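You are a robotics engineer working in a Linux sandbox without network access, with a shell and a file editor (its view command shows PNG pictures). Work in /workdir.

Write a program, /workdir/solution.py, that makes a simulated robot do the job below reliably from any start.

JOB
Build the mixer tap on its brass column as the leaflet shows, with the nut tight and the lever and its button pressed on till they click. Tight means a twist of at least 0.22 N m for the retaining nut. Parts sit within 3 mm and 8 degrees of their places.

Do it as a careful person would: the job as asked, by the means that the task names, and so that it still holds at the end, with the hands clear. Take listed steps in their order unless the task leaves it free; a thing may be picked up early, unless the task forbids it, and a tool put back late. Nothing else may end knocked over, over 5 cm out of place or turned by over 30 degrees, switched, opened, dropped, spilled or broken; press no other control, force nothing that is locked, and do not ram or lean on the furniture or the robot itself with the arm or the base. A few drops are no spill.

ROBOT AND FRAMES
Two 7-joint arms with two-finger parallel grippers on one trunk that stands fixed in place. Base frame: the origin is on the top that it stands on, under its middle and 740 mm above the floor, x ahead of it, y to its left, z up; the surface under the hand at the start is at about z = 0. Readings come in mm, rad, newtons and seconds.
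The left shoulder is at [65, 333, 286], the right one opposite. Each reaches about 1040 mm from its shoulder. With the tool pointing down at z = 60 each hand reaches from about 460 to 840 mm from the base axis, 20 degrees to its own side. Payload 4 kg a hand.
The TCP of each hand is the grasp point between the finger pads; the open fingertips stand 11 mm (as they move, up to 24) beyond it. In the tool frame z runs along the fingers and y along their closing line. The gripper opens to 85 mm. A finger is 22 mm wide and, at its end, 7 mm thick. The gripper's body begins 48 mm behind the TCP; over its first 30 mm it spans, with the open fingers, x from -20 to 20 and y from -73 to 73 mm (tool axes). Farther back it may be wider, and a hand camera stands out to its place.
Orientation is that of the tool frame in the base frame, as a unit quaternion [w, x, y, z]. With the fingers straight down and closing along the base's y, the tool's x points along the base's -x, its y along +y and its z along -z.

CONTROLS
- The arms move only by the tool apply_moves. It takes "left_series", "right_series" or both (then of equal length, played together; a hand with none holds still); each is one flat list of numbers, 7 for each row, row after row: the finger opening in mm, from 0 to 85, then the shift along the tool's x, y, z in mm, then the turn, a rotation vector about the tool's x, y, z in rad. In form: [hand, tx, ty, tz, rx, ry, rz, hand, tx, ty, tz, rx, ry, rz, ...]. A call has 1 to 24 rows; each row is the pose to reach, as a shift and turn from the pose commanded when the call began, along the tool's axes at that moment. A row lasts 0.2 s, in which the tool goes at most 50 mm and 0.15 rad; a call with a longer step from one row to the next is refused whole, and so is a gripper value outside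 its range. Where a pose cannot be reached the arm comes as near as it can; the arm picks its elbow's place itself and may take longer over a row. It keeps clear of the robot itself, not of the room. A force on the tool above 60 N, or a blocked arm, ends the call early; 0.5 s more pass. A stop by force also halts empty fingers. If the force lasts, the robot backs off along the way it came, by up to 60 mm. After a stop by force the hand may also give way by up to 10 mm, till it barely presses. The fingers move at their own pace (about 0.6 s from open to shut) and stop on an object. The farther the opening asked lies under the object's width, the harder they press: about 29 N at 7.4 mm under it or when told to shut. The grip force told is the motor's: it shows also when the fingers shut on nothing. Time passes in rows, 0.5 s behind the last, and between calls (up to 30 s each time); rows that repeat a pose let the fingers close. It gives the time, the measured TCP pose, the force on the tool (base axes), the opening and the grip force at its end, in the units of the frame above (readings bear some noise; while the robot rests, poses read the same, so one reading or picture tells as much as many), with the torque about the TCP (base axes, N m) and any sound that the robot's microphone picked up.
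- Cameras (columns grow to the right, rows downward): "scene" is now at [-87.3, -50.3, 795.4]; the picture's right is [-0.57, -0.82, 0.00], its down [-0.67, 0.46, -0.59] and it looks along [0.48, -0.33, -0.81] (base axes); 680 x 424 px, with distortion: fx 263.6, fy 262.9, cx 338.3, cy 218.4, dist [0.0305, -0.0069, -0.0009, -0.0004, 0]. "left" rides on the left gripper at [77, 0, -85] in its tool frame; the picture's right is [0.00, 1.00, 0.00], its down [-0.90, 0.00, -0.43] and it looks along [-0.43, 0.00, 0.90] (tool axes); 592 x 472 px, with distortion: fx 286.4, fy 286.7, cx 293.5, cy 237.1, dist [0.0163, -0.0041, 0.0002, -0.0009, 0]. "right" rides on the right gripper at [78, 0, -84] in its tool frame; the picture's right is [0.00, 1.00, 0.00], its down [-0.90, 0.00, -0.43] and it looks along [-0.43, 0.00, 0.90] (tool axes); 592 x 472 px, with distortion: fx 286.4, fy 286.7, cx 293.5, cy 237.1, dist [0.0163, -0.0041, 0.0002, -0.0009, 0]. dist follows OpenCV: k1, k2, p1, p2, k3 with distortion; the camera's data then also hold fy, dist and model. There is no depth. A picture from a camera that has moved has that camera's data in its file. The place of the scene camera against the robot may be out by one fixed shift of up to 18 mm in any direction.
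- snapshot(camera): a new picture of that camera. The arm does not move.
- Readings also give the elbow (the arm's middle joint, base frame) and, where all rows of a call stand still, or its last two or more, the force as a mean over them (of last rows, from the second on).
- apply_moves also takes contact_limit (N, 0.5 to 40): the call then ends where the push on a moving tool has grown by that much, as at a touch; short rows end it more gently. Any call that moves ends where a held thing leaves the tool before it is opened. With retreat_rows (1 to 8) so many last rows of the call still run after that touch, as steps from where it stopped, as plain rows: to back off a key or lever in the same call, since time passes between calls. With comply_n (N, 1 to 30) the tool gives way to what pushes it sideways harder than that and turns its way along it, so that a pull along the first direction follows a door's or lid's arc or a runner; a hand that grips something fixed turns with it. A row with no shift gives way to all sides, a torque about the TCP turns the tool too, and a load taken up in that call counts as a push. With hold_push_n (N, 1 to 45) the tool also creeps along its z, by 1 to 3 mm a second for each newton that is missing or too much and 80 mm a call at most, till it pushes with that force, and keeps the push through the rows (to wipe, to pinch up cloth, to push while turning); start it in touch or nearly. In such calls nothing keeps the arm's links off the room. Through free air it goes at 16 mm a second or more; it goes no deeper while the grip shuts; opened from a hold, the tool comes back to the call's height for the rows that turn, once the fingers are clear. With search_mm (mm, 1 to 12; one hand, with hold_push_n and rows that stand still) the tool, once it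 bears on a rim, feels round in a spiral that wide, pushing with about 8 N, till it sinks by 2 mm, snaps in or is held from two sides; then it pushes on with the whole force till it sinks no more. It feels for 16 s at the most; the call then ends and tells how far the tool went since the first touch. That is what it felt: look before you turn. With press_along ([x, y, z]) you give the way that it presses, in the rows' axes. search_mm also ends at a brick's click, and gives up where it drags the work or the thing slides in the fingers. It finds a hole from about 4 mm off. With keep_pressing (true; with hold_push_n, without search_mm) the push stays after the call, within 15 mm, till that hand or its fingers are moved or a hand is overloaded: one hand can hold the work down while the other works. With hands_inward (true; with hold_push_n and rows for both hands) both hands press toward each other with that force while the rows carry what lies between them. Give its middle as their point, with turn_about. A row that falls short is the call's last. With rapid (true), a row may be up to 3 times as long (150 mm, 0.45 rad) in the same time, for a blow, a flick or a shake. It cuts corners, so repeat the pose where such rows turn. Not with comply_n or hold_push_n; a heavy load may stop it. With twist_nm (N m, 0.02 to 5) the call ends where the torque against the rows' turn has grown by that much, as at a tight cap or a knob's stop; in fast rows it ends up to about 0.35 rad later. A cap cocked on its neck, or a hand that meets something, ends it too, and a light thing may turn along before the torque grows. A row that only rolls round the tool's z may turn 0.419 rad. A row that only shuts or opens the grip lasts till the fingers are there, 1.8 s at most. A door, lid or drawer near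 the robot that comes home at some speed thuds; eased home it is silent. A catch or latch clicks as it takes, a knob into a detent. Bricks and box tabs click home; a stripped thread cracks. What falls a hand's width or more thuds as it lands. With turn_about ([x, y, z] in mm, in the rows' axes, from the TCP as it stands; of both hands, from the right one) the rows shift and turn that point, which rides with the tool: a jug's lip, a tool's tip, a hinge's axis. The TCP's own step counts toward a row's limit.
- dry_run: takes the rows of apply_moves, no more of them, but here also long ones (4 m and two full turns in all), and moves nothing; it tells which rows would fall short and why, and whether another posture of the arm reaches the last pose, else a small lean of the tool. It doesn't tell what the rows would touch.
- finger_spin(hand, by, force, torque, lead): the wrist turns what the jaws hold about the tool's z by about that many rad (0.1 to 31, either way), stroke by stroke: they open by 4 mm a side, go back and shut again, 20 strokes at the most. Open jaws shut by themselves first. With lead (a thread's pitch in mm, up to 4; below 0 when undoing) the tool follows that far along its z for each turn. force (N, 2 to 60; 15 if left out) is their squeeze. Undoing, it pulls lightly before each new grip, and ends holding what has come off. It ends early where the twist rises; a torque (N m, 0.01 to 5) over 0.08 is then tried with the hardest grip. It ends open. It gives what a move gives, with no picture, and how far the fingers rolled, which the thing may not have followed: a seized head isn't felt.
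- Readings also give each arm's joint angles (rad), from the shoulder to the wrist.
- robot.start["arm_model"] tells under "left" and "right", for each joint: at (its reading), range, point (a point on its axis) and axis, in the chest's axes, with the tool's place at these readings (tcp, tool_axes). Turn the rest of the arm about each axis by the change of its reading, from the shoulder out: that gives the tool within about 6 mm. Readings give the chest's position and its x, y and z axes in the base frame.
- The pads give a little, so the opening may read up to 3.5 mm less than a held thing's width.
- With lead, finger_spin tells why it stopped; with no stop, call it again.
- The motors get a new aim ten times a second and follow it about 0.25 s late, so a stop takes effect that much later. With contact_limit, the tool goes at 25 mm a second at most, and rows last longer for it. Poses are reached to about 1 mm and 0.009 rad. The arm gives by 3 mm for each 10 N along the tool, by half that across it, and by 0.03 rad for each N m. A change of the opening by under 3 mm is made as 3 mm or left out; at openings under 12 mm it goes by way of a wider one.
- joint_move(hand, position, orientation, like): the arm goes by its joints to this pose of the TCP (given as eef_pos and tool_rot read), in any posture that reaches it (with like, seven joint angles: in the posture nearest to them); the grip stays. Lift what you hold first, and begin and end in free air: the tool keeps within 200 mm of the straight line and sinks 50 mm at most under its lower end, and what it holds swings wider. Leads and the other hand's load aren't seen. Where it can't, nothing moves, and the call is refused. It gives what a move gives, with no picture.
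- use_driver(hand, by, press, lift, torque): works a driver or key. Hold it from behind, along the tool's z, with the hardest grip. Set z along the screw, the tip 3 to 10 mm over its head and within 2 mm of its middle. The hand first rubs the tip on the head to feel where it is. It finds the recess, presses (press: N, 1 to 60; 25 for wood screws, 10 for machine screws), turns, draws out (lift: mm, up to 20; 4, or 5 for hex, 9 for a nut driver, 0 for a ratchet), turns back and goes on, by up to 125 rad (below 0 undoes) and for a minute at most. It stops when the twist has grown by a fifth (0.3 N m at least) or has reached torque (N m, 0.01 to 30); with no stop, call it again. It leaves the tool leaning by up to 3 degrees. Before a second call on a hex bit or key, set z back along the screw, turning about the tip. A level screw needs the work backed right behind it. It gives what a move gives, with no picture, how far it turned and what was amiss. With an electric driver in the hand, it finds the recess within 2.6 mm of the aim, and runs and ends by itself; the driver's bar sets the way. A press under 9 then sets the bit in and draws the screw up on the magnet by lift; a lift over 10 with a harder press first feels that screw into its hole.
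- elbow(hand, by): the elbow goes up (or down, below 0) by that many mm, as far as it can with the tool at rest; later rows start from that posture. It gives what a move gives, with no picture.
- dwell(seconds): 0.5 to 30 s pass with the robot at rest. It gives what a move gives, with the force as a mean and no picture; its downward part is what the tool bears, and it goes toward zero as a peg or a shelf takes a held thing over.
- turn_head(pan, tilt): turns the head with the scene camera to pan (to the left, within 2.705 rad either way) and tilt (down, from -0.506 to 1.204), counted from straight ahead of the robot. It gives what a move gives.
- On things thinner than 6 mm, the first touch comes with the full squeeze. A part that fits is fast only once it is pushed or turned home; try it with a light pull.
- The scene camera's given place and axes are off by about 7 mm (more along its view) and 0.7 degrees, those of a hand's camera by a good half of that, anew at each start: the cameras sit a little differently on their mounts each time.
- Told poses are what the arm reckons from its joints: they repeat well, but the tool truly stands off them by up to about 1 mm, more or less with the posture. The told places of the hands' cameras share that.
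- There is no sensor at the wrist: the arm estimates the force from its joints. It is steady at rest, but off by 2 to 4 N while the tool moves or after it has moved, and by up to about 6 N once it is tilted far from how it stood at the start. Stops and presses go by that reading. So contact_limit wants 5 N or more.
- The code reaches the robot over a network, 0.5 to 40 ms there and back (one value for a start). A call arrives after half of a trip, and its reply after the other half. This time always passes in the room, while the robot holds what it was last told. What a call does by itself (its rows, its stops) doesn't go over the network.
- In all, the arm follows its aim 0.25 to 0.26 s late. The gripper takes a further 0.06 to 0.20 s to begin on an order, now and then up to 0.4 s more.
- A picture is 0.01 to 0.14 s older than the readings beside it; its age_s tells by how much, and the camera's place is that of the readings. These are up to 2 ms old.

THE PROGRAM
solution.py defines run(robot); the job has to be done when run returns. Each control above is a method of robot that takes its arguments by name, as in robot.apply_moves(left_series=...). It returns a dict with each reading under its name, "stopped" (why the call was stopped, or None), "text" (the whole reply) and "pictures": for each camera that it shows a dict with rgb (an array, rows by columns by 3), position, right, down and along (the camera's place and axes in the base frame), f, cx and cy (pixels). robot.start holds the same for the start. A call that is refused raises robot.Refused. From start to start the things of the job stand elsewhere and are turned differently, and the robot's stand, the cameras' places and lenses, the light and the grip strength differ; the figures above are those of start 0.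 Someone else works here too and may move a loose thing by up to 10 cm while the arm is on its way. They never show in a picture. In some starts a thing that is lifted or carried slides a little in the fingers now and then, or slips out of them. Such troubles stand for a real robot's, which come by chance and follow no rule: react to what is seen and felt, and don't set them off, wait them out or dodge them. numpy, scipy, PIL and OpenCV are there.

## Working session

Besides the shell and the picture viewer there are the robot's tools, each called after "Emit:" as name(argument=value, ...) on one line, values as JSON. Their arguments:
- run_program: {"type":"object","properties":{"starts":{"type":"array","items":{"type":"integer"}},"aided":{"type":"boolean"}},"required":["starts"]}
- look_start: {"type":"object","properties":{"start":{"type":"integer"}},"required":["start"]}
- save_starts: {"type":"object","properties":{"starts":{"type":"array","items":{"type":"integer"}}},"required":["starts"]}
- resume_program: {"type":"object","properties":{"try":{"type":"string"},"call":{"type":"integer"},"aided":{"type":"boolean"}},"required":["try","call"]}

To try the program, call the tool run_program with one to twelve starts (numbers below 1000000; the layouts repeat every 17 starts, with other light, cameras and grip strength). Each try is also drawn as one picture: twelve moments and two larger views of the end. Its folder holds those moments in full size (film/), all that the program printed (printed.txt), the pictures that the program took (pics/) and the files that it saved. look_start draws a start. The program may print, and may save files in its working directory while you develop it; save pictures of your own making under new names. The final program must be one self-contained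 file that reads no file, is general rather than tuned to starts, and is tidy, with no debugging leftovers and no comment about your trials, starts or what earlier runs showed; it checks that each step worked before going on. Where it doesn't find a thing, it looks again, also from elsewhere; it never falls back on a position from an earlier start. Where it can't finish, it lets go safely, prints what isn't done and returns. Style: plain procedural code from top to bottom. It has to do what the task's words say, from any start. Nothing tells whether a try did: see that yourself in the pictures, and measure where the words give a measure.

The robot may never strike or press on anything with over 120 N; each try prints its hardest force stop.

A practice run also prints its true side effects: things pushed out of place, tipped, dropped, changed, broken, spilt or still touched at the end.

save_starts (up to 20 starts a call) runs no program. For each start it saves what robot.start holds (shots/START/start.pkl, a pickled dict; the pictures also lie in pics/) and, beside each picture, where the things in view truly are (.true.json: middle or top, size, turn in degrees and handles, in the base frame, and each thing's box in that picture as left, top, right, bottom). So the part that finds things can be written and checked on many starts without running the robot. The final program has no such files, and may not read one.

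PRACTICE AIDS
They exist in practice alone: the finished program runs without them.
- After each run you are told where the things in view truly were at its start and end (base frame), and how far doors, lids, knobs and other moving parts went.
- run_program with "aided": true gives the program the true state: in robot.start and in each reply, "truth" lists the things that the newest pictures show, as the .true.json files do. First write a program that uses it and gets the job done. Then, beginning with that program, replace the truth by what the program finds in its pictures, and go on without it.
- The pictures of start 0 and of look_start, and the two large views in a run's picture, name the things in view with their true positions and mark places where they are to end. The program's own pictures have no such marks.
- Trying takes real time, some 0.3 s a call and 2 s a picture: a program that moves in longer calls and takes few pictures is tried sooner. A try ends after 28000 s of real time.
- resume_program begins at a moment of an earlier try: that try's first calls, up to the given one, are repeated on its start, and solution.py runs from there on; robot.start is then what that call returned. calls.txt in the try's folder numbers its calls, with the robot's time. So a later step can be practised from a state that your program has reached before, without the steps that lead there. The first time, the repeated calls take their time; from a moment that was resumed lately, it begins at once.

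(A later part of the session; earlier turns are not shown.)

View /workdir/runs/058_start7214/film.png

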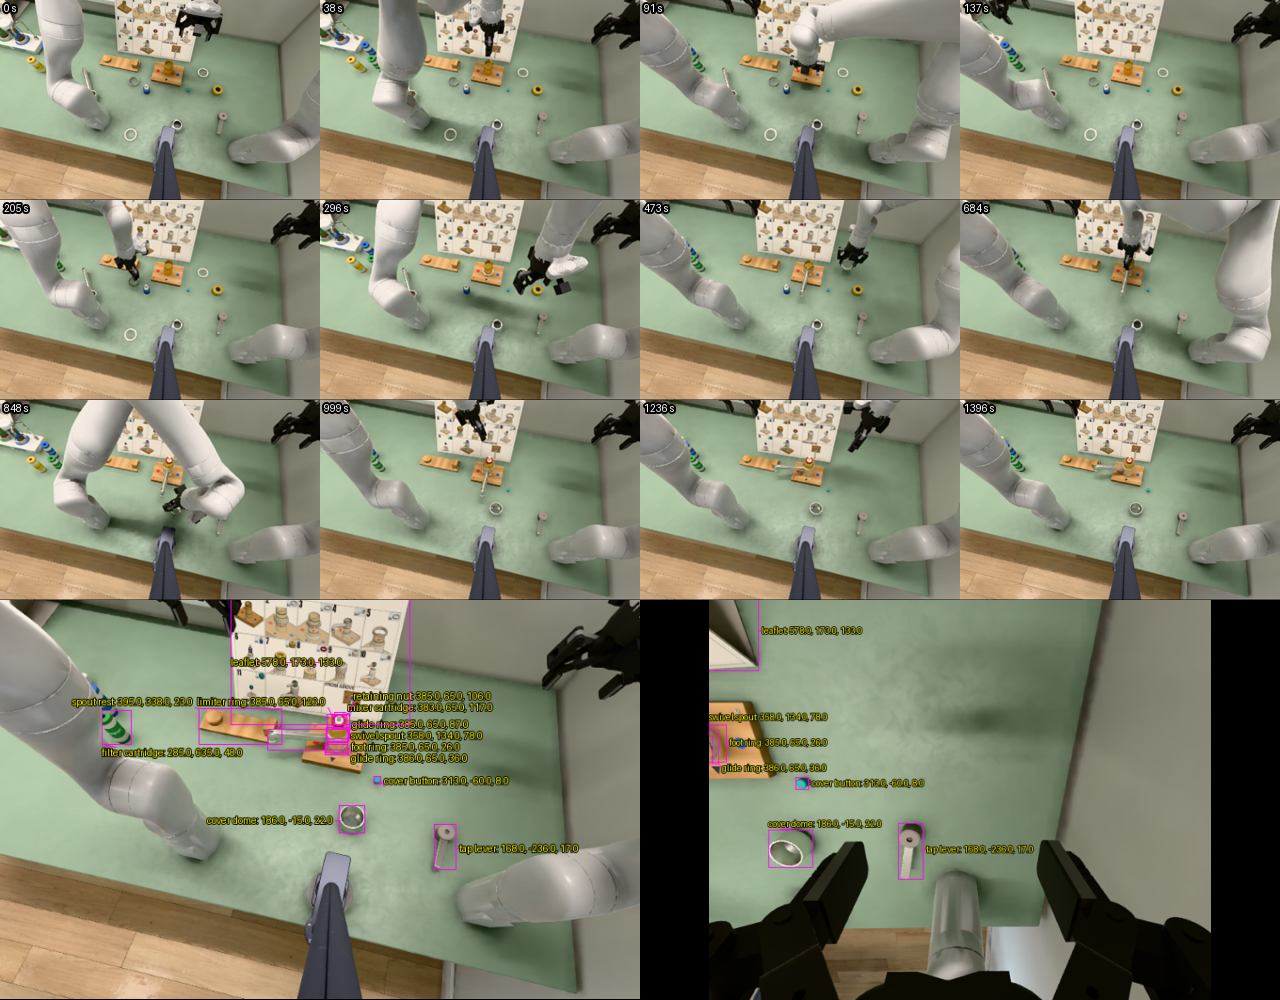

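```bash
cd /workdir; cat src/i_find.py src/k_turn.py
```

```text
# ---------------------------------------------------------------- looking round

def in_the_open(eye, points):
    """Which points the eye sees past the robot's posts, the plate, the tap and the leaflet."""
    parts = np.linspace(0.03, 1, 24).reshape((-1,) + (1,) * points.ndim)
    return gaps(points + parts * (eye - points)).min(axis=0) > 0


def in_frame(tool, points, margin):
    """Which points a hand's camera has in its picture, over the fingers and with this margin, from this tool pose."""
    up, aside, along = ((points - tool[0] - tool[1] @ CAMERA_PLACE) @ tool[1] @ turn([0, -CAMERA_TILT, 0])).T
    return (np.abs(aside) < along - margin) & (up < 0.8 * along - margin) & (up > margin - 0.15 * along)


def good_for_looking(hand, tool):
    balls = hand_balls(85)
    return (strain(hand, *tool) < 6 and (balls_at(balls, [tool])[..., 2] - balls[:, 3]).min() > LOOSE_TOP
            and clearance(balls, [tool]) > 20 and posture(hand, *tool) is not None)


def vantages(points, distance, others):
    """Hands and poses from which a camera looks down on these points from about this far, unlike the other views."""
    options, rays = [], [unit(points.mean(axis=0) - camera_pose(view)[0]) for view in others]
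    yaws, leans, rows = np.arange(16) * np.pi / 8, (-0.5, -0.3, -0.12, 0, 0.2, 0.45), (-0.46, -0.33, -0.1)
    for hand, yaw, lean, row, far in product(state["column"], yaws, leans, rows, (1, 1.3)):
        axes = down(yaw, lean)
        ray = axes @ turn([0, -CAMERA_TILT - np.arctan(row), 0]) @ UP
        eye = points.mean(axis=0) * [1, 1, 0] - ray * distance * far
        tool = (eye - axes @ CAMERA_PLACE, axes)
        cost = (6 * np.arccos(-ray[2]) + 0.5 * abs(lean) + 4 * (far - 1) + abs(row + 0.33) + strain(hand, *tool)
                + 0.1 * np.linalg.norm(rotvec(pose(hand)[1].T @ axes)) + 0.3 * state["parked"][hand])
        if cost < 14:
            cost += sum(3 for other in state["poor eyes"] if np.linalg.norm(other - eye) < 60)
            cost += 25 * (1 - in_the_open(eye, points).mean()) + 10 * (1 - in_frame(tool, points, 22).mean())
            cost += sum(11 * max(1.1 - np.arccos(min(ray @ other, 1)), 0) for other in rays)
            options.append((cost, hand, tool))
    return ((hand, tool) for _, hand, tool in sorted(options, key=FIRST) if good_for_looking(hand, tool))


def look_from(hand, tool):
    """A picture from this pose, or None if the arm cannot get there."""
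    try:
        if abs(joints(hand)[2]) > 1.3:
            park(hand)
        travel(hand, *tool, 85)
    except Trouble as trouble:
        print("Looking from elsewhere, since %s." % trouble)
        return None
    return look(hand)


def look_at(points, distance, others=()):
    """A picture of these points from a hand's camera, or None if no arm can give one."""
    for hand, tool in islice(vantages(points, distance, others), 5):
        view = look_from(hand, tool)
        if view:
            return view
    return None


def bench_area():
    return (-80, state["plate"][0] + 240), (state["plate"][1] - 580, state["plate"][1] + 600)


def survey(height):
    """Takes new pictures with the hands at this height, till all of the bench has been seen from well above."""
    points = ground(*bench_area(), 30, 10).reshape(-1, 3)
    points = points[gaps(points) > 15]
    options = []
    for hand, azimuth, radius, roll, lean in product(state["column"], np.linspace(-1.4, 1.4, 9), (220, 320, 420),
                                                     (-2.1, -1, 0, 1, 2.1), (-0.3, 0, 0.3)):
        tool = (shoulder(hand) * [1, 1, 0] + radius * heading(azimuth) + height * UP, down(azimuth + roll, lean))
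        if strain(hand, *tool) < 1.5 and good_for_looking(hand, tool):
            eye = tool[0] + tool[1] @ CAMERA_PLACE
            steep = np.clip(2.2 - 1.6 * np.linalg.norm((points - eye)[:, :2], axis=1) / eye[2], 0, 1)
            options.append((hand, azimuth, tool, in_frame(tool, points, 50) * steep * in_the_open(eye, points)))
    seen, chosen = np.zeros(len(points)), []
    while options:
        best = max(options, key=lambda option: np.maximum(option[3] - seen, 0).sum())
        if np.maximum(best[3] - seen, 0).sum() < 8:
            break
        seen = np.maximum(seen, best[3])
        chosen.append(best)
    views = [look_from(hand, tool) for hand, _, tool, _ in sorted(chosen, key=lambda option: option[:2])]
    state["views"], state["doubts"] = [view for view in views if view], []
    state.setdefault("first views", state["views"][:])


def bare(view):
    """Per pixel, 0 or 1: whether it shows the bench itself."""
    if "bare" not in view:
        red, blue = colours(view)[..., 1], colours(view)[..., 2]
        mask = (red > -0.2) & (red < 0.09) & (blue > -0.35) & (blue < 0.12)
        view["bare"] = cv2.erode(cv2.medianBlur(mask.astype(np.uint8), 3), np.ones((3, 3), np.uint8))
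    return view["bare"]


def seen_empty(views, points):
    """Which points some view sees the bench through."""
    empty = np.zeros(points.shape[:-1], bool)
    for view in views:
        empty |= in_sight(view, points) & (sample(bare(view), project(view, points)) > 0.5)
    return empty


def find_leaflet(views):
    """The block of the leaflet that stands behind the plate."""
    best = (-np.inf, None)
    local = ground((30, 280), (-420, 420), 4, 0)
    for yaw in bearing(-state["front"][:, 0]) + np.arange(-0.2, 0.21, 0.025):
        points = state["plate"] + local @ turn(yaw * UP).T
        filled = 1 - seen_empty(views, points).astype(np.float32)
        wide, short = cv2.blur(filled, (105, 5)), cv2.blur(filled, (9, 5))
        score = shifted(wide, 12, 0, 4) - shifted(wide, -12, 0, 4)
        score -= (shifted(short, 12, 235, 4) + shifted(short, 12, -235, 4)) / 4
        score[:7], score[-6:], score[:, :65], score[:, -65:] = -1, -1, -1, -1
        if score.max() > best[0]:
            best = (score.max(), leaflet_block(points[np.unravel_index(score.argmax(), score.shape)], yaw, 215))
    return best[1]


def clutter(views, middle, own=(), pitch=3):
    """A function that tells how far balls within 50 pitches of a place are from all that lies there but own balls."""
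    levels = np.arange(3, LOOSE_TOP, 7)
    points = middle * [1, 1, 0] + pitch * ground((-50, 50), (-50, 50), 1, 0)
    others = np.ones(points.shape[:2], bool)
    for ball in own:
        others &= np.linalg.norm(points[..., :2] - ball[:2], axis=-1) > ball[3] + 4
    filled = np.array([others & ~seen_empty(views, points + level * UP) for level in levels])
    filled = np.logical_or.accumulate(filled[::-1])[::-1]
    room = pitch * np.minimum([cv2.distanceTransform(np.uint8(~layer), cv2.DIST_L2, 5) for layer in filled], 99)

    def gap(middles, radii):
        cell = np.clip(np.round((middles[..., :2] - points[0, 0, :2]) / pitch).astype(int), 0, 99)
        level = np.round((middles[..., 2] - 0.7 * radii - 6) / 7).astype(int)
        found = room[np.clip(level, 0, len(levels) - 1), cell[..., 0], cell[..., 1]] - radii
        return np.where(level < len(levels), np.minimum(found, 99), 99)

    return gap


# ---------------------------------------------------------------- finding a part

def faces(name):
    """The round faces by which a part shows on the bench, each with the ways in which it may then lie."""
    if name != "spout":
        return [(PARTS[name]["face"], [(np.zeros(3), np.eye(3))])]
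    tipped = turn([0, SPOUT_TIP, 0])
    sides = [turn([0, 0.12, 0]) @ turn([side * 1.42, 0, 0]) for side in (1, -1)]
    return [((22.7, 27.3, 48), [(UP * z - tipped @ (42 * UP), tipped) for z in (47, 52)]),
            ((0, 25, 33), [(UP * 29 - axes @ (21 * UP), axes) for axes in sides])]


def pointing(name, view, position, axes):
    """How well the view shows the part's tube, handle or lug where this pose has it."""
    if name == "cartridge":
        points = np.array([np.outer((19, 20, 21), heading(angle)) + 29 * UP for angle in (-0.06, 0.06, -0.36, 0.36)])
        eye = axes.T @ (camera_pose(view)[0] - position)
        if any(behind(points[:2, 2], eye, *body).any() for body in ((17.5, 0, 36), (13, 0, 47), (7, 0, 70))):
            return 0.0
        grey = sample(likeness(view, GREY), project(view, position + points @ axes.T))
        return float(grey[:2].mean(axis=0).max() - grey[2:].mean(axis=1).max())
    inside = np.linspace(*(TUBE if name == "spout" else HANDLE), 12)
    across = axes.T @ unit(np.cross(UP, axes @ (inside[-1] - inside[0])))
    values = []
    for points in (inside, np.vstack([inside + 18 * across, inside - 18 * across])):
        points = position + points @ axes.T
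        values.append(sample(likeness(view, GREY), project(view, points))[in_sight(view, points)])
    if len(values[0]) < 6 or not len(values[1]):
        return 0.0
    return float((values[0].mean() + np.percentile(values[0], 15)) / 2 - values[1].mean())


def upright_at(numbers, _):
    return numbers, np.eye(3), None


def measure(name, views, position, axes, freedom, reaches=(6, 4, 2)):
    """Fits a part's pose; freedom is how far it may shift and turn. Adds the share of its edges that was met."""
    def placed(numbers, _):
        return position + numbers[:3], turn(numbers[3:]) @ axes, None

    numbers, met = fit(views, lambda eye: outline_of(name, eye), placed, np.zeros(6), reaches, freedom)
    return (*placed(numbers, None)[:2], met)


def lying_freedom(name):
    if name == "spout":
        return [30, 30, 2, 0.02, 0.02, 0.3]
    return [30, 30, 0.1, 1e-4, 1e-4, 0.3 if name in KEYED else 1e-4]


def sightings(name, view, x_range, y_range):
    """Score, position and axes for each place in this view that looks like the part."""
    found = []
    for face, lies in faces(name):
        for score, place in spot(view, PARTS[name]["tint"], face, x_range, y_range):
            if gaps(place + (PLATE_TOP + 12) * UP) < 8 or not in_the_open(camera_pose(view)[0], place + 45 * UP):
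                continue
            if name == "cartridge":
                place, _ = fit([view], lambda eye: outline_of(name, eye, False), upright_at, place, (12, 8, 5, 3),
                               [30, 30, 0.01])
            fits = []
            for shift, axes in lies:
                poses = [(place + turn(yaw * UP) @ shift, turn(yaw * UP) @ axes)
                         for yaw in np.arange(120 if name in KEYED else 1) * np.pi / 60]
                marks = [pointing(name, view, *each) if name in KEYED else score for each in poses]
                reaches = (8, 5, 3, 2) if name == "spout" else (5, 3, 2)
                position, axes, met = measure(name, [view], *poses[np.argmax(marks)], lying_freedom(name), reaches)
                fits.append((np.sqrt(score * max(*marks, 0.1)) * met, position, axes))
            found.append(max(fits, key=FIRST))
    return sorted(found, key=FIRST, reverse=True)


def leads(name, views):
    """Where these views show the part, the likeliest first, but for places that have been ruled out."""
    found = []
    for view in views:
        if name not in view:
            view[name] = sightings(name, view, *bench_area())
        found += [each for each in view[name] if each[0] > 0.1 and not ruled_out(name, each[1])]
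    return sorted(found, key=FIRST, reverse=True)


def doubt(name, position, weight=1.0):
    """Notes that the part (with None: any part) seems not to lie here; doubts that add up to 1 rule the place out."""
    state["doubts"].append((name, position, weight))


def ruled_out(name, position):
    return sum(weight for other, place, weight in state["doubts"]
               if other in (name, None) and np.hypot(*(position - place)[:2]) < 22) >= 1


def landmarks(name, frame):
    """Points of a part in this pose that a camera has to see to measure it."""
    _, outer, height = PARTS[name]["face"]
    points = [(outer + 5) * heading(angle) + height * UP for angle in np.arange(12) * np.pi / 6] + [height * UP]
    if name in ("spout", "lever"):
        points += list(np.linspace(*(TUBE if name == "spout" else HANDLE), 8))
    if name == "spout":
        points += [(172, 0, 45), (161, 0, 28), (0, 0, 0)]
    return frame[0] + np.array(points) @ frame[1].T


def inspect(name, position, axes):
    """Looks straight down at a place. Gives the pose of the part that lies there and the view, or None."""
    distance, least = (310, 0.15) if name == "spout" else (210, 0.25)
    for _ in range(3):
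        view = look_at(landmarks(name, (position, axes)), distance)
        if view is None:
            return None
        tag('inspect', name) #DBG
        state["views"].append(view)
        found = sightings(name, view, *[(middle - 160, middle + 160) for middle in position[:2]])
        found = [each for each in found if each[0] > least and not ruled_out(name, each[1])]
        dbg(' inspect', name, np.round(position), [f'{s:.2f} {np.round(p[:2])}' for s, p, _ in found]) #DBG
        if not found:
            state["poor eyes"].append(camera_pose(view)[0])
            return None
        _, place, axes = max(found, key=lambda each: each[0] - np.linalg.norm(each[1] - position) / 400)
        if np.hypot(*(place - position)[:2]) < 20:
            return (place, axes), view
        position = place
    return None


def band_width(view, middle):
    """How wide the light band of a ring looks, whose top face has its middle here."""
    radii = np.arange(17, 34, 0.25)
    spokes = middle + np.array([np.outer(radii, heading(angle)) for angle in np.arange(48) * np.pi / 24])
    slope = np.gradient(sample(shades(view), project(view, spokes))[..., :4] @ unit(LIGHTER), axis=1)
    widths = radii[slope.argmin(axis=1)] - radii[slope.argmax(axis=1)]
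    return np.where(in_sight(view, spokes).all(axis=1), widths, 5.8).mean()


def footness(views, position):
    """Above zero for the foot ring, which is tall and narrow and mirrors the bench; below for a matt glide ring."""
    rims = np.vstack([circle(22.6, 0, DARKER), circle(28, 0, LIGHTER)])
    middle, _ = fit(views, lambda _: rims, upright_at, position + 9.3 * UP, (6, 3, 2))
    toward = bearing(camera_pose(views[-1])[0] - middle)
    wall = [middle - 22.6 * heading(toward + angle) - 4 * UP for angle in np.linspace(-0.7, 0.7, 15)]
    redness = np.median(sample(colours(views[-1]), project(views[-1], wall))[:, 1])
    signs = [middle[2] - 9.7, (0.01 - redness) / 0.05] + [(5.82 - band_width(view, middle)) / 0.3 for view in views]
    dbg(' footness', np.round(signs, 1), round(np.clip(signs, -2, 2).sum(), 1)) #DBG
    return float(np.clip(signs, -2, 2).sum())


# ---------------------------------------------------------------- standing a fallen part up

def pinches(name, axes, lengthwise):
    """The width at which a part with these axes can be held anyhow, and points and closing lines in its frame."""
    angles = np.arange(12) * np.pi / 12
    if name == "spout":
        along = unit(TUBE[1] - TUBE[0])
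        return 21, [(TUBE[0] + far * along, turn(angle * along)[:, 1]) for far, angle in product((25, 50), angles)]
    if lengthwise or name == "lever" and abs(axes[2, 2]) < 0.5:
        return PARTS[name]["height"], [(PARTS[name]["height"] / 2 * UP, UP)]
    if name == "lever":
        return 42, [(14 * UP, heading(np.pi / 2 + angle)) for angle in (-0.3, 0, 0.3)]
    height = {"cartridge": 20, "button": 9}.get(name, PARTS[name]["height"] / 2)
    width = 35 if name == "cartridge" else PARTS[name]["grip"][0]
    return width, [(height * UP, heading(bearing(axes[2]) + np.pi / 2 + angle)) for angle in angles]


def turning_grips(name, axes, lengthwise):
    """The width to be held, and tool poses in the frame of a part with these axes, each with a cost."""
    (width, lines), found = pinches(name, axes, lengthwise), []
    for (point, across), side, lean, depth in product(lines, (1, -1), np.arange(-13, 14) * np.pi / 32, (1, 4, 9)):
        rising = abs(axes[2] @ across)
        if rising < (0.75 if name == "spout" else 0.2) or rising < 0.7 and tilt_of(axes) < 0.8:
            ahead = turn(lean * across) @ unit(across * (axes[2] @ across) - axes[2])
            tool = np.column_stack([np.cross(side * across, ahead), side * across, ahead])
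            for aside in (0, -5, 5) if name == "button" else (0,):
                position = point + tool @ [aside, 0, depth - fingertip(width)]
                found.append((3 * lean ** 2 + 4 / depth + abs(aside), (position, tool)))
    return width, found


def turns_left(name, axes, before):
    """A cost for what remains to be done if a part that lay with the axes before is let go with these."""
    tilt = min(tilt_of(axes), np.pi - tilt_of(axes)) if name in RINGS else tilt_of(axes)
    falls_upright = {"cartridge": 0.06, "button": 0.06, "lever": 0.7 + 0.35 * axes[2, 0]}.get(name, 0.55)
    if tilt < falls_upright:
        return 5 * tilt
    if abs(tilt - np.pi / 2) < 0.06 and name not in RINGS + ("lever", "spout"):
        return 12 if tilt_of(before) > 2.2 else 30
    return 35 if np.linalg.norm(axes[2] - before[2]) < 0.1 and tilt > 1.4 else np.inf


def releases(name, lying, grip, balls):
    """Cost and tool pose (before it is turned and moved to its place) for the two best ways to let a part go."""
    found, tilts = [], [(0, lean, 0) for lean in np.arange(-14, 15) * np.pi / 32]
    for tilt in tilts + [(roll, 0, 0) for roll in (-0.9, -0.6, -0.3, 0.3, 0.6, 0.9)]:
        tool = (np.zeros(3), down(0) @ turn(tilt))
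        position, axes = compose(tool, inverse(grip))
        cost = turns_left(name, axes, lying[1])
        if np.isfinite(cost):
            height = max(sag(name, axes) - position[2], (balls[:, 3] - balls_at(balls, [tool])[0, :, 2]).max() + 0.5)
            middle = position + axes @ extent(name)[0]
            drop = height + position[2] - sag(name, axes) * (name != "lever")
            cost += 3 * np.sum(np.square(tilt)) + drop / (2 if name == "button" else 6)
            found.append((cost, (height * UP - middle * [1, 1, 0], tool[1])))
    return sorted(found, key=FIRST)[:2]


def landing(hand, tool, spots, balls, gap):
    """Cost and tool pose for the handiest of these spots at which to let a part go with the tool tilted like this."""
    ends = [(more + abs(np.hypot(*(place - shoulder(hand))[:2]) - 380) / 80, compose((place, turn(yaw * UP)), tool))
            for (more, place), yaw in product(spots, np.arange(12) * np.pi / 6)]
    ends = [(cost + way_cost(hand, way_to(end), balls, True), end) for cost, end in ends
            if strain(hand, *raised(end, 200)) < 20]
    reached = ((cost + crowding(gap, balls, way_to(end)), end) for cost, end in sorted(ends, key=FIRST)
               if cost < np.inf and can_follow(hand, [end, raised(end, 200)]))
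    return min(islice(reached, 15), key=FIRST, default=(np.inf, tool))


def choose_turn(name, lying, lengthwise):
    """The width, hand, grip and goal by which a fallen part comes nearest to upright, or None."""
    width, candidates = turning_grips(name, lying[1], lengthwise)
    balls = hand_balls(approach_opening(name, width))
    points, room = bench_room()
    gap = clutter(state["views"], points.mean(axis=(0, 1)), part_balls(name, lying), 12)
    spots = [(max(extent(name)[1] + 50 - spare, 0) / 8, place * [1, 1, 0])
             for place, spare in zip(points[::5, ::5].reshape(-1, 3), room[::5, ::5].ravel())
             if spout_gap(np.array([[*place, 0]])) > extent(name)[1] + 45 or name == "spout"]
    spots = sorted(spots, key=FIRST)[:60]
    options = [(cost + more, hand, grip, way, tool)
               for cost, hand, grip, way in ways_in(name, lying, candidates, balls, 6)
               for more, tool in releases(name, lying, grip, balls)]
    best, tried = (np.inf, None), set()
    for cost, hand, grip, way, tool in sorted(options, key=FIRST):
        if cost + 4 * tilt_of(-tool[1]) > best[0] or (hand, *tool[1][2]) in tried or len(tried) > 15:
            continue
        if can_follow(hand, [way[0], raised(way[3], 110)]):
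            tried.add((hand, *tool[1][2]))
            more, end = landing(hand, tool, spots, balls, gap)
            best = min(best, (cost + more, (width, hand, grip, compose(end, inverse(grip)))), key=FIRST)
    dbg(' turn cost', round(best[0], 1), len(options), len(tried)) #DBG
    return best[1]


def turn_up(name, lying, views):
    """Takes a fallen part and sets it down upright, or on the way there. One that is hemmed in is taken by its ends."""
    choice = choose_turn(name, lying, False) or choose_turn(name, lying, True)
    if choice is None:
        if swing_away(part_balls(name, lying), 90):
            state["last seen"] = lying
        raise Trouble("no hand can take the %s where it has fallen" % name)
    width, hand, grip, goal = choice
    dbg(' turn', hand, 'from', round(tilt_of(lying[1]), 2), 'to', round(tilt_of(goal[1]), 2), 'leans', round(tilt_of(-compose(lying, grip)[1]), 2), round(tilt_of(-compose(goal, grip)[1]), 2), np.round(goal[0])) #DBG
    state["bad grips"].append((hand, compose(lying, grip)))
    travel(hand, *backed(compose(lying, grip), HOVER), approach_opening(name, width))
    hover = look(hand)
    tag('turnhover', name) #DBG
    own_middle, reach = extent(name)
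    middle = lying[0] + lying[1] @ own_middle
    _, position, axes = best_pose(name, views + [hover], middle, [lying[1]], 0.3)
    score = agreement(name, [hover], position[None], axes[None], middle, reach + 8)[0]
    dbg(' turn hover', round(float(score), 2), np.round(position + axes @ own_middle - middle, 1)) #DBG
    if score < 0.15:
        raise Trouble("the %s is no longer where it was" % name)
    take(name, hand, grip, (lying[0] + position + axes @ own_middle - middle, lying[1]), width, 5)
    set_down(goal)


def study(name, place):
    """Pictures of a place from above and from all round."""
    reach, views = extent(name)[1], []
    points = np.array([place * [1, 1, 0] + (reach + 10) * heading(k * np.pi / 4) + 15 * UP for k in range(8)])
    for _ in range(4):
        view = look_at(points, 180 + 1.2 * reach, views)
        tag('study', name) #DBG
        views += [view] if view else []
    state["views"] += views
    return views


def stand_up(name, position, axes):
    """Like inspect, but looks from all round, and turns the part upright if it has fallen over."""
    lookalikes = [other for other in PARTS if other != name and PARTS[other]["tint"] == PARTS[name]["tint"]]
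    for _ in range(7):
        place = position + axes @ extent(name)[0]
        views = study(name, place)
        if len(views) < 2:
            return None
        dbg(' study', name, np.round(place), len(LOG) - 4); truth_near(name, place) #DBG
        lying = standing_pose(name, views, place)
        if lying:
            return lying, views[0]
        if any(standing_pose(other, views, place) for other in lookalikes):
            return None
        score, lying = fallen_pose(name, views, place, axes)
        rivals = [other for other in lookalikes if other not in state["built"] and score < 0.55]
        if score < 0.38 or any(fallen_pose(other, views, place, axes)[0] > score + 0.08 for other in rivals):
            return None
        if np.hypot(*(lying[0] + lying[1] @ extent(name)[0] - place)[:2]) > 20 + extent(name)[1] / 3:
            position, axes = lying
            continue
        if tilt_of(lying[1]) < 0.01 and lying[0][2] < 1 and name not in KEYED:
            return lying, views[0]
        turn_up(name, lying, views)
        position, axes = state.pop("last seen")
    return None


# ---------------------------------------------------------------- fetching a part

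def locate(name):
    """The pose of a loose part and a view of it; the bench is looked over anew if need be."""
    last = state.pop("last seen", None)
    found = last and (stand_up if state["upset"] else inspect)(name, *last)
    if found:
        return found
    for height in (320, 250, 285, None):
        more = None
        for _ in range(5):
            known = leads(name, state["views"])
            if state["upset"] and state["views"] and not any(score > 0.45 for score, *_ in known):
                more = blots(name) if more is None else more
                known += [each for each in more if not ruled_out(name, each[1])]
                dbg(' known', [(round(float(s), 2), np.round(p[:2])) for s, p, _ in sorted(known, key=lambda e: -e[0])[:6]]) #DBG
            if not known:
                break
            _, position, axes = max(known, key=FIRST)
            found = (stand_up if state["upset"] else inspect)(name, position, axes)
            if found:
                return found
            doubt(name, position)
        state["upset"] = True
        if height == 285:
            swing_away(np.array([[*state["plate"], 0]]), np.inf)
        if height:
            survey(height)
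    raise Missing("the %s was not found" % name)


def pick_up(name, goals, height):
    """Finds the part and takes it so that it can go to one of the goals. Gives that goal."""
    for _ in range(4):
        lying, view = locate(name)
        state["last seen"] = lying
        if swing_away(part_balls(name, lying), 20):
            continue
        choice = choose_grip(name, lying, goals, height) if lying[1][2, 2] > 0.7 else None
        direct = choice is not None
        choice = choice or choose_grip(name, lying, free_places(name), 100)
        if choice is None:
            if not swing_away(part_balls(name, lying), 90):
                doubt(name, state.pop("last seen")[0])
            raise Trouble("no hand can take the %s where it lies" % name)
        hand, grip, goal = choice
        dbg(' plan', hand, direct, round(state['dbg_cost'], 1), 'tilt', round(float(np.arccos(min(1, -compose(lying, grip)[1][2, 2]))), 2), np.round(grip[0])) #DBG
        lying = look_again(name, hand, grip, lying, view)
        take(name, hand, grip, lying, PARTS[name]["grip"][0], 5 if name == "spout" else 2)
        if direct:
            return goal
        set_down(goal)
    raise Trouble("the %s cannot be taken the right way round" % name)
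```

```bash
cd /workdir; cat src/j_fallen.py src/l_build.py
```

```text
# ---------------------------------------------------------------- making out a part that may lie anyhow
# Here a part is a few round bodies, each with its tint, the two ends of its axis, and its outer and inner radius.

def sleeve(tint, low, high, outer, inner=-9):
    return tint, low * UP, high * UP, outer, inner


def rod(start, end, radius):
    return GREY, np.array(start, float), np.array(end, float), radius, -9


BODIES = {
    "foot ring": [sleeve(GREY, 0, 12, 28, 22.7)],
    "glide ring": [sleeve(GREY, 0, 8, 28.2, 22.5)],
    "spout": [sleeve(GREY, 0, 42, 26.5, 22.7), rod((27, 0, 20), (162, 0, 71), 9), rod((161, 0, 30), (161, 0, 70), 10)],
    "cartridge": [sleeve(BLUE, 0, 35.5, 17.5), sleeve(GREY, 35.5, 46.5, 11.6), sleeve(GREY, 46.5, 70, 5)],
    "nut": [sleeve(BRASS, 0, 27, 25.5, 22), sleeve(BRASS, 27, 30, 25.5, 12.4)],
    "limiter ring": [sleeve(RED, 0, 9, 16.7, 12)],
    "dome": [sleeve(GREY, 0, 37, 29, 26.5), sleeve(GREY, 37, 43, 24.5, 18.4)],
    "lever": [sleeve(GREY, 0, 28, 21), rod((18, -4.5, 21.7), (94, -4.5, 33.4), 4.3),
              rod((18, 4.5, 21.7), (94, 4.5, 33.4), 4.3)],
    "button": [sleeve(TEAL, 0, 5, 5), sleeve(TEAL, 5, 14, 9)],
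}
RINGS = ("foot ring", "glide ring", "limiter ring")     # these are alike from both sides


def extent(name):
    """The middle of a part in its own frame, and how far the part reaches from there."""
    balls = part_balls(name, (np.zeros(3), np.eye(3)))
    middle = ((balls[:, :3] + balls[:, 3:]).max(axis=0) + (balls[:, :3] - balls[:, 3:]).min(axis=0)) / 2
    return middle, (np.linalg.norm(balls[:, :3] - middle, axis=1) + balls[:, 3]).max()


def sag(name, axes):
    """How far a part's lowest point lies under its origin, for one set of axes or many."""
    up = axes[..., 2, :]
    return np.max([outer * np.sqrt(np.maximum(1 - (up @ unit(end - start)) ** 2, 0)) - up @ point
                   for _, start, end, outer, _ in BODIES[name] for point in (start, end)], axis=0)


def covered(body, positions, axes, eye, rays, grown):
    """For each pose of a part and each ray from the eye: whether the ray meets this body, grown by so much."""
    _, start, end, outer, inner = body
    along, away = np.float32(axes @ unit(end - start)), np.float32(eye - positions - axes @ start)
    height = np.sum(away * along, axis=1, keepdims=True)
    away -= height * along
    climb, toward, distance = along @ rays.T + 1e-7, away @ rays.T, np.sum(away ** 2, axis=1, keepdims=True)
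    flat = np.maximum(1 - climb ** 2, 1e-6)
    ends = (-grown - height) / climb, (float(np.linalg.norm(end - start)) + grown - height) / climb
    nearest = np.clip(-toward / flat, np.minimum(*ends), np.maximum(*ends))
    least, *others = (distance + far * (2 * toward + far * flat) for far in (nearest, *ends))
    return (least < (outer + grown) ** 2) & (np.maximum(*others) > max(inner - grown, 0) ** 2)


def agreement(name, views, positions, axes, middle, span):
    """For each pose, up to 1: how well the part's colours fill its silhouette in the views, and end with it."""
    scores = []
    for view in views:
        eye, across = camera_pose(view)
        across = np.cross(unit(middle - eye), across[:, 0])
        across = np.array([unit(across), unit(np.cross(middle - eye, across))])
        points = middle + np.array(list(product(np.linspace(-span, span, 36), repeat=2))) @ across
        points = points[in_sight(view, points) & in_the_open(eye, points)]
        if len(points) < 300:
            continue
        rays = np.float32((points - eye) / np.linalg.norm(points - eye, axis=1, keepdims=True))
        tints = np.array([tinted(view, body[0], project(view, points)) for body in BODIES[name]])[:, None]
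        inside, near = (np.array([covered(body, positions, axes, eye, rays, grown) for body in BODIES[name]])
                        for grown in (0, span / 9))
        within, beside = (np.sum((hits * tints).max(axis=0) * zone, axis=1) / (zone.sum(axis=1) + 8) for hits, zone
                          in ((inside, inside.any(axis=0)), (near, near.any(axis=0) & ~inside.any(axis=0))))
        scores.append(within - beside)
    return np.mean(scores, axis=0) if scores else np.zeros(len(positions))


@lru_cache(12)
def tint_layers(view, tint):
    """Per pixel: its likeness to a tint, and how far its hue is from the bench's."""
    hue = shades(view)[..., :3] / shades(view)[..., :3].mean(axis=2, keepdims=True)
    return np.dstack([likeness(view, tint), np.linalg.norm(hue - 1, axis=2)]).astype(np.float32)


def tinted(view, tint, pixels):
    """From 0 to 1: how much of each pixel a thing of this tint fills."""
    like, strength = sample(tint_layers(view, tint), pixels).T
    usual = np.percentile(strength[like > 0.7], 65) if (like > 0.7).any() else 1.0
    return like * np.clip(2 * strength / usual - 0.5, 0, 1)


def best_pose(name, views, place, starts, spread=1.0):
    """Score, position and axes of the pose that agrees best with the views, bred from these axes near a place."""
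    dice = np.random.default_rng(1)
    own_middle, reach = extent(name)
    axes = np.repeat(starts, -(-600 // len(starts)), axis=0)
    middles = place * [1, 1, 0] + dice.normal(0, (6 + reach / 4) * spread, (len(axes), 3)) * [1, 1, 0]
    lifts = np.maximum(dice.normal(-10, 15, len(axes)), 0) * spread
    for step in np.geomspace(spread, 0.06, 11):
        positions = middles - axes @ own_middle
        positions[:, 2] = sag(name, axes) + lifts
        middle = np.median(positions + axes @ own_middle, axis=0)
        scores = agreement(name, views, positions, axes, middle, reach + 6 + 18 * step)
        scores -= 0.003 * lifts
        order = np.argsort(-scores)
        best = scores[order[0]], positions[order[0]], axes[order[0]]
        parents = np.repeat(order[:15], 10)
        sway = dice.normal(0, step, (len(parents), 6)) * (np.arange(len(parents)) % 10 > 0)[:, None]
        middles, lifts = middles[parents] + 5 * sway[:, :3], np.maximum(lifts[parents] + 4 * sway[:, 2], 0)
        axes = turn(sway[:, 3:] * min(7 / reach, 0.3)) @ axes[parents]
    return best


def resting(name, middle, yaw, tilt):
    """The pose of a part that lies on the bench with its middle over this place, tipped toward yaw."""
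    axes = turn(yaw * UP) @ turn([0, tilt, 0])
    return (middle - axes @ extent(name)[0]) * [1, 1, 0] + sag(name, axes) * UP, axes


def button_pose(views, place):
    """Score and pose of the button. Its silhouette is too small to tell, so edges are fitted for each way it rests."""
    fits = []
    for tilt, count in ((0, 1), (0.93, 12), (np.pi / 2, 12), (np.pi, 1)):
        for yaw in np.arange(count) * np.pi / 6:
            def placed(numbers, _):
                return (*resting("button", place + numbers * [1, 1, 0], yaw + numbers[2], tilt), None)

            numbers, met = fit(views, lambda eye: outline_of("button", eye), placed, np.zeros(3), (4, 2), [30, 30, 0.3])
            fits.append((met + 0.05 * (tilt == 0), placed(numbers, None)[:2]))
    dbg(' button', [(round(s, 2), round(tilt_of(f[1]), 1)) for s, f in sorted(fits, key=lambda each: -each[0])[:14:2]]) #DBG
    return max(fits, key=FIRST)


def top_shows(name, views, frame):
    """How well the views that face its top bear out this pose of a part; middling if none does."""
    facing = [view for view in views if unit(camera_pose(view)[0] - frame[0]) @ frame[1][:, 2] > 0.35]
    return measure(name, facing, *frame, [2, 2, 2, 0.01, 0.01, 0.1], (4, 2))[2] if facing else 0.55


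def fallen_pose(name, views, place, expected):
    """Score and pose of a part that may lie anyhow near a place, perhaps with the expected axes."""
    tilts = [[(0, 0, 0)], [(np.pi / 2, 0, 0), (-np.pi / 2, 0, 0)], [(np.pi, 0, 0)]]
    yaws = np.arange(36) * np.pi / 18
    found = [best_pose(name, views, place, [turn(yaw * UP) @ turn(tilt) for yaw, tilt in product(yaws, group)])
             for group in tilts]
    dbg(' poses', [(round(float(s), 2), round(tilt_of(a), 1)) for s, p, a in found]) #DBG
    score, position, axes = max(found, key=FIRST)
    middle, tilt = position + axes @ extent(name)[0], round(tilt_of(axes) / np.pi * 2) * np.pi / 2
    if name == "button" and score > 0.4:
        return button_pose(views, middle)
    on_bench = position[2] - sag(name, axes) < 8 and abs(tilt - tilt_of(axes)) < (0.2 if name in RINGS else 0.5)
    lying = (position, axes)
    if on_bench and name not in ("lever", "spout"):
        lying = resting(name, middle, bearing(axes[:, 2]), tilt)
    if name in ("nut", "dome"):
        ends = [lying, compose(lying, (PARTS[name]["height"] * UP, turn([0, np.pi, 0])))]
        lying = max(ends, key=lambda end: top_shows(name, views, end) + 0.2 * end[1][:2, 2] @ expected[:2, 2])
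    return score, lying


def standing_pose(name, views, place):
    """The pose of the part if it stands near this place as it did at first, or None."""
    for _, position, axes in sightings(name, views[0], *[(middle - 170, middle + 170) for middle in place[:2]]):
        if np.hypot(*(position + axes @ extent(name)[0] - place)[:2]) < extent(name)[1] + 15:
            position, axes, met = measure(name, views, position, axes, lying_freedom(name))
            dbg(' standing', name, np.round(position), round(met, 2)) #DBG
            if met > {"spout": 0.3, "button": 0.72}.get(name, 0.54):
                return position, axes
    return None


def tint_map(views, tint, points):
    """How much of a tint the views show round each point of a map; views from straight above count most."""
    total, weights = np.zeros(points.shape[:2]), np.full(points.shape[:2], 0.01)
    for view in views:
        eye, seen = camera_pose(view)[0], in_sight(view, points)
        weight = in_the_open(eye, points[seen]) * (eye[2] / np.linalg.norm(eye - points[seen], axis=1)) ** 8
        total[seen] += weight * sample(likeness(view, tint), project(view, points[seen]))
        weights[seen] += weight
    return cv2.GaussianBlur(total / weights, (0, 0), 2)


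def blots(name):
    """Leads to a part that may have fallen: its colour where the first views showed none, or showed the part itself."""
    points = ground(*bench_area(), 4, 10)
    points[gaps(points) < 0] += PLATE_TOP * UP
    before, now = (tint_map(views, PARTS[name]["tint"], points) for views in (state["first views"], state["views"]))
    before = cv2.dilate(before, np.ones((5, 5), np.uint8))
    for score, home, _ in leads(name, state["first views"]):
        before[np.linalg.norm(points - home, axis=2) < 60 * (score > 0.4)] = 0
    fresh = np.maximum(now - before, 0) * (gaps(points * [1, 1, 0] + 75 * UP) > 15) * (points[..., 0] > -40)
    fresh = cv2.GaussianBlur(fresh.astype(np.float32), (0, 0), extent(name)[1] / 12)
    return [(0.25 + 0.2 * fresh[index], points[index] * [1, 1, 0] - extent(name)[0] * [1, 1, 0], np.eye(3))
            for index in peaks(fresh, 10, 0.06)]


# ---------------------------------------------------------------- building the tap

# The leaflet's steps: the part, the height of the tap when its turn comes, the height of its underside when it is on,
# and how much higher it may seem to come to rest (a part can sink in the fingers) without having caught on an edge.
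STEPS = (("foot ring", 98, 20, 18), ("glide ring", 98, 32, 18), ("spout", 98, 40, 9), ("glide ring", 98, 82, 9),
         ("cartridge", 98, 82, 8), ("nut", 152, 95.5, 9), ("limiter ring", 152, 121, 4.5), ("dome", 152, 90, 12),
         ("lever", 152, 137.4, 7), ("button", 164.4, 160, 2.5))
DEEPEST = 53.0                  # a ring that is let go here slides down by itself; deeper, the knuckles meet the column


def line_up_spout(goal, height):
    """Brings the hub upright over the column, by looking at it."""
    held = state["held"]
    for _ in range(3):
        before, held["pose"] = held["pose"], sight_hub()
        settle(held["hand"], *holding_at(goal, height))
        if np.linalg.norm(before[0] - held["pose"][0]) < 1.5:
            return


def spout_enters(goal, entry):
    """Lowers the spout over the column's top. Gives whether the hub came along, and did not tip up in the fingers."""
    if lower(goal, entry - 10):
        return False
    hub = compose(inverse(state["held"]["pose"]), sight_hub())
    dbg('  lag', round((hub[0] + 42 * hub[1][:, 2])[2] - 42, 1)) #DBG
    return (hub[0] + 42 * hub[1][:, 2])[2] < 42 + 4.5


def aims(name, goal):
    """Where to bring the part down, try after try, and how widely it may then feel round."""
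    if name != "spout":
        return [(goal, 4), (goal, 7)]
    # A hub that catches on its tube's side still finds its way; on the far side it tips up and wedges.
    shifts = ((-0.4, 0, 0), (-1.4, 0, 0), (-0.9, 1.2, 0), (-0.9, -1.2, 0), (0.7, 0, 0))
    return [(compose(goal, (np.array(shift), turn([0, -0.013, 0]))), 3) for shift in shifts]


def insert(name, goal, slack, slides):
    """Lowers the held part onto the tap, feeling its way where it catches. Gives whether it is on."""
    hand, entry, clicks = state["held"]["hand"], state["top"] - goal[0][2], state["clicks"]
    for aim, reach in aims(name, goal):
        aim = stress(name, aim) #DBG
        if name == "spout":
            line_up_spout(aim, entry + 14)
        settle(hand, *holding_at(aim, entry + 9))
        truth_hold(); maybe_drop_in(name, aim, entry) #DBG
        if name != "spout" or spout_enters(aim, entry):
            touched, before = lower(aim, 0 if slides else -8), np.inf
            dbg(' lowered', touched, round(height_over(goal), 1)) #DBG
            while touched and 2 < height_over(goal) < before - 1.5 and state["clicks"] == clicks:
                before = height_over(goal)
                feel(reach)
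                dbg(' felt', round(height_over(goal), 1)) #DBG
                truth_hold() #DBG
            if height_over(goal) > slack: look(hand); tag('down', name) #DBG
            if state["clicks"] > clicks or (touched or slides) and height_over(goal) <= slack:
                return True
        rise(hand, state["top"] + 14)
    return False


def put_on(name, seat, slack):
    """Takes the part and puts it on the tap."""
    if state["lost over tap"] and sits_on_tap(name, seat):
        return
    slides = seat < DEEPEST and name != "spout"
    depth = DEEPEST if slides else seat
    entry = state["top"] - depth
    goal = pick_up(name, seats(name, depth), entry + 14)
    hand = state["held"]["hand"]
    maybe_drop(name) #DBG
    travel(hand, *holding_at(goal, entry + (26 if name == "spout" else 16)))
    if not insert(name, goal, slack, slides):
        raise Trouble("the %s does not go on" % name)
    let_go(max(state["top"], seat + PARTS[name]["height"]) + 12, 40 * (name == "spout"))
    look(hand); tag('left', name) #DBG


def over_tap(height, opening):
    """The handiest hand, and its upright pose with the fingertips at this height on the column's axis."""
    yaws = bearing(state["front"][:, 0]) + np.arange(8) * np.pi / 4
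    options = [(strain(hand, column + UP * 200, down(yaw)) + 0.5 * state["parked"][hand], hand, column, down(yaw))
               for (hand, column), yaw in product(state["column"].items(), yaws)]
    _, hand, column, axes = min(options, key=FIRST)
    return hand, (column + UP * (height + fingertip(opening)), axes)


def tighten():
    """Screws the nut down till it is tight."""
    hand, tool = over_tap(103.5, 51)
    travel(hand, *raised(tool, 65), 66)
    if follow(hand, line(pose(hand), tool, 4), contact_limit=8):
        raise Trouble("the fingers did not get round the nut")
    settle(hand, *tool)
    stops = 0
    for torque in (0.33, 0.33, 0.33, 0.33, 0.27, 0.27, 0.27):
        reply = call("finger_spin", hand=hand, by=12.0, force=20, torque=torque, lead=0 if stops else 1.5)
        dbg(' spin', reply['stopped'], reply.get('fingers rolled'), reply.get('strokes'), round(pose(hand)[0][2] - tool[0][2], 1), reply['text'][:0]) #DBG
        state["nut turned"] += reply.get("fingers rolled", 0)
        stops = stops + 1 if reply["stopped"] and "torque" in reply["stopped"] else 0
        if stops == 2:
            break
    state["opening"][hand] = 66
    set_opening(hand, 66)
    rise(hand, state["top"] + 12)
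    if stops < 2:
        raise Trouble("the nut did not get tight")
    if state["nut turned"] < 4 * np.pi:
        raise Trouble("the nut binds before it is down")


def press_home(name, top, force, clicks):
    """Presses on the part with shut fingertips till it has clicked."""
    hand, tool = over_tap(top, 0)
    for push in (force, force + 10):
        if state["clicks"] > clicks:
            return
        travel(hand, *raised(tool, 25), 0)
        set_opening(hand, 0)
        follow(hand, line(pose(hand), raised(tool, -8), 2.5), contact_limit=6)
        dbg(' touch', round(pose(hand)[0][2] - tool[0][2], 1), state['clicks']) #DBG
        follow(hand, [pose(hand)] * 12, hold_push_n=push)
        dbg(' pressed', round(pose(hand)[0][2] - tool[0][2], 1), state['clicks']) #DBG
        rise(hand, top + 20)
    if state["clicks"] == clicks:
        raise Trouble("the %s did not click" % name)


def sits_on_tap(name, seat):
    """Whether a picture from the side shows the part's colour where the part would cover the tap."""
    radius, height, angle = PARTS[name]["telltale"]
    middle, options = state["plate"] + (seat + height) * UP, []
    for hand, aside in product(state["column"], (-1.9, -1.6, -1.3, -1, 1, 1.3, 1.6, 1.9)):
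        yaw = bearing(state["front"][:, 0]) + aside
        tool = (middle + 170 * (heading(yaw) + UP) - down(yaw, 0.45) @ CAMERA_PLACE, down(yaw, 0.45))
        if good_for_looking(hand, tool):
            options.append((strain(hand, *tool), hand, yaw, tool))
    for _, hand, yaw, tool in sorted(options, key=FIRST):
        view = look_from(hand, tool)
        if view:
            tag('sits', name) #DBG
            yaws = yaw + np.add.outer([-angle, angle], np.linspace(-0.25, 0.25, 5)).ravel()
            on, beside = (project(view, [middle + (radius + more) * heading(each) for each in yaws]) for more in (0, 8))
            dbg(' sits', name, round(float(sample(likeness(view, PARTS[name]["tint"]), on).mean()), 2)) #DBG
            if name == "foot ring":     # it mirrors the wood of the plate, but is less red
                return (sample(colours(view), beside) - sample(colours(view), on))[:, 1].mean() > 0.05
            return sample(likeness(view, PARTS[name]["tint"]), on).mean() > (0.85 if name == "spout" else 0.55)
    raise Trouble("the tap cannot be seen from the side")


def recover():
    """Lifts the hands and stands a held part on the bench. A part that was lost may have upset others."""
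    held = state["held"]
    state["upset"] |= bool(held)
    if held and lost():
        state["lost over tap"] = np.hypot(*(carried()[0] - state["plate"])[:2]) < 40
        state.update({"held": None, "views": [], "last seen": None})
        set_opening(held["hand"], approach_opening(held["name"], held["width"]))
    for hand in HANDS:
        if not state["parked"][hand]:
            tool = pose(hand)
            if tool[0][2] < 100 and not held:
                follow(hand, line(tool, backed(tool, HOVER), 15))
            rise(hand, state["top"] + 14)
    if state["held"]:
        hand, grip = held["hand"], inverse(held["pose"])
        balls = hand_balls(approach_opening(held["name"], held["width"]))
        goals = free_places(held["name"])[hand]
        costs = [way_cost(hand, [raised(compose(goal, grip), z) for z in (2, 40, 100)], balls, True) for goal in goals]
        set_down(goals[np.argmin(costs)] if min(costs, default=np.inf) < np.inf else held["from"])


def keep_trying(tries, action, *arguments):
    """Does something; after a trouble it gets the hands clear and does it again."""
    for count in range(1, tries + 1):
        try:
            if count > 1:
                recover()
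            return action(*arguments)
        except Trouble as trouble:
            if count == tries or isinstance(trouble, Missing):
                raise
            print("Trying again, since %s." % trouble)


def make_room():
    """Moves aside the parts that the spout would hang over, since a hand could hardly get them out from there."""
    survey(320)
    for _ in range(6):
        known = {name: leads(name, state["views"])[:2] for name, *_ in STEPS[3:]}
        suspects = [(score, name, frame) for name in known for score, *frame in known[name]
                    if score > 0.6 * known[name][0][0] and spout_gap(part_balls(name, frame)) < 28]
        dbg(' room', [(round(float(s), 2), n, np.round(f[0])) for s, n, f in suspects]) #DBG
        if not suspects:
            return
        _, name, frame = max(suspects, key=FIRST)
        found = inspect(name, *frame)
        if found and spout_gap(part_balls(name, found[0])) < 32:
            state["last seen"] = found[0]
            set_down(pick_up(name, free_places(name), 100))
            survey(320)
        else:
            doubt(name, frame[0], 0.5)


def do_step(name, top, seat, slack):
    state.update({"top": top, "bad grips": [], "poor eyes": [], "lost over tap": False})
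    if name == "spout":
        keep_trying(8, make_room)
    state["last seen"], clicks = None, state["clicks"]
    if PROBE: sits_on_tap(name, seat) #DBG
    keep_trying(12, put_on, name, seat, slack)
    if PROBE: sits_on_tap(name, seat) #DBG
    state["built"].append(name)
    state["top"] = max(top, seat + PARTS[name]["height"])
    if name == "nut":
        keep_trying(3, tighten)
    if name == "lever":
        keep_trying(2, press_home, name, 165.5, 26, clicks)
    if name == "button":
        keep_trying(2, press_home, name, 175, 14, clicks)
    if name == "spout" or abs(state["swivel"]) > 0.1:
        keep_trying(3, straighten_spout, 0.05)
    dbg(' T built', [(t['name'], t['centre'], t['tilt']) for t in state.get('snap truth') or [] if t['name'] == RENAME.get(name, name)]) #DBG
    state["done"] += 1
```

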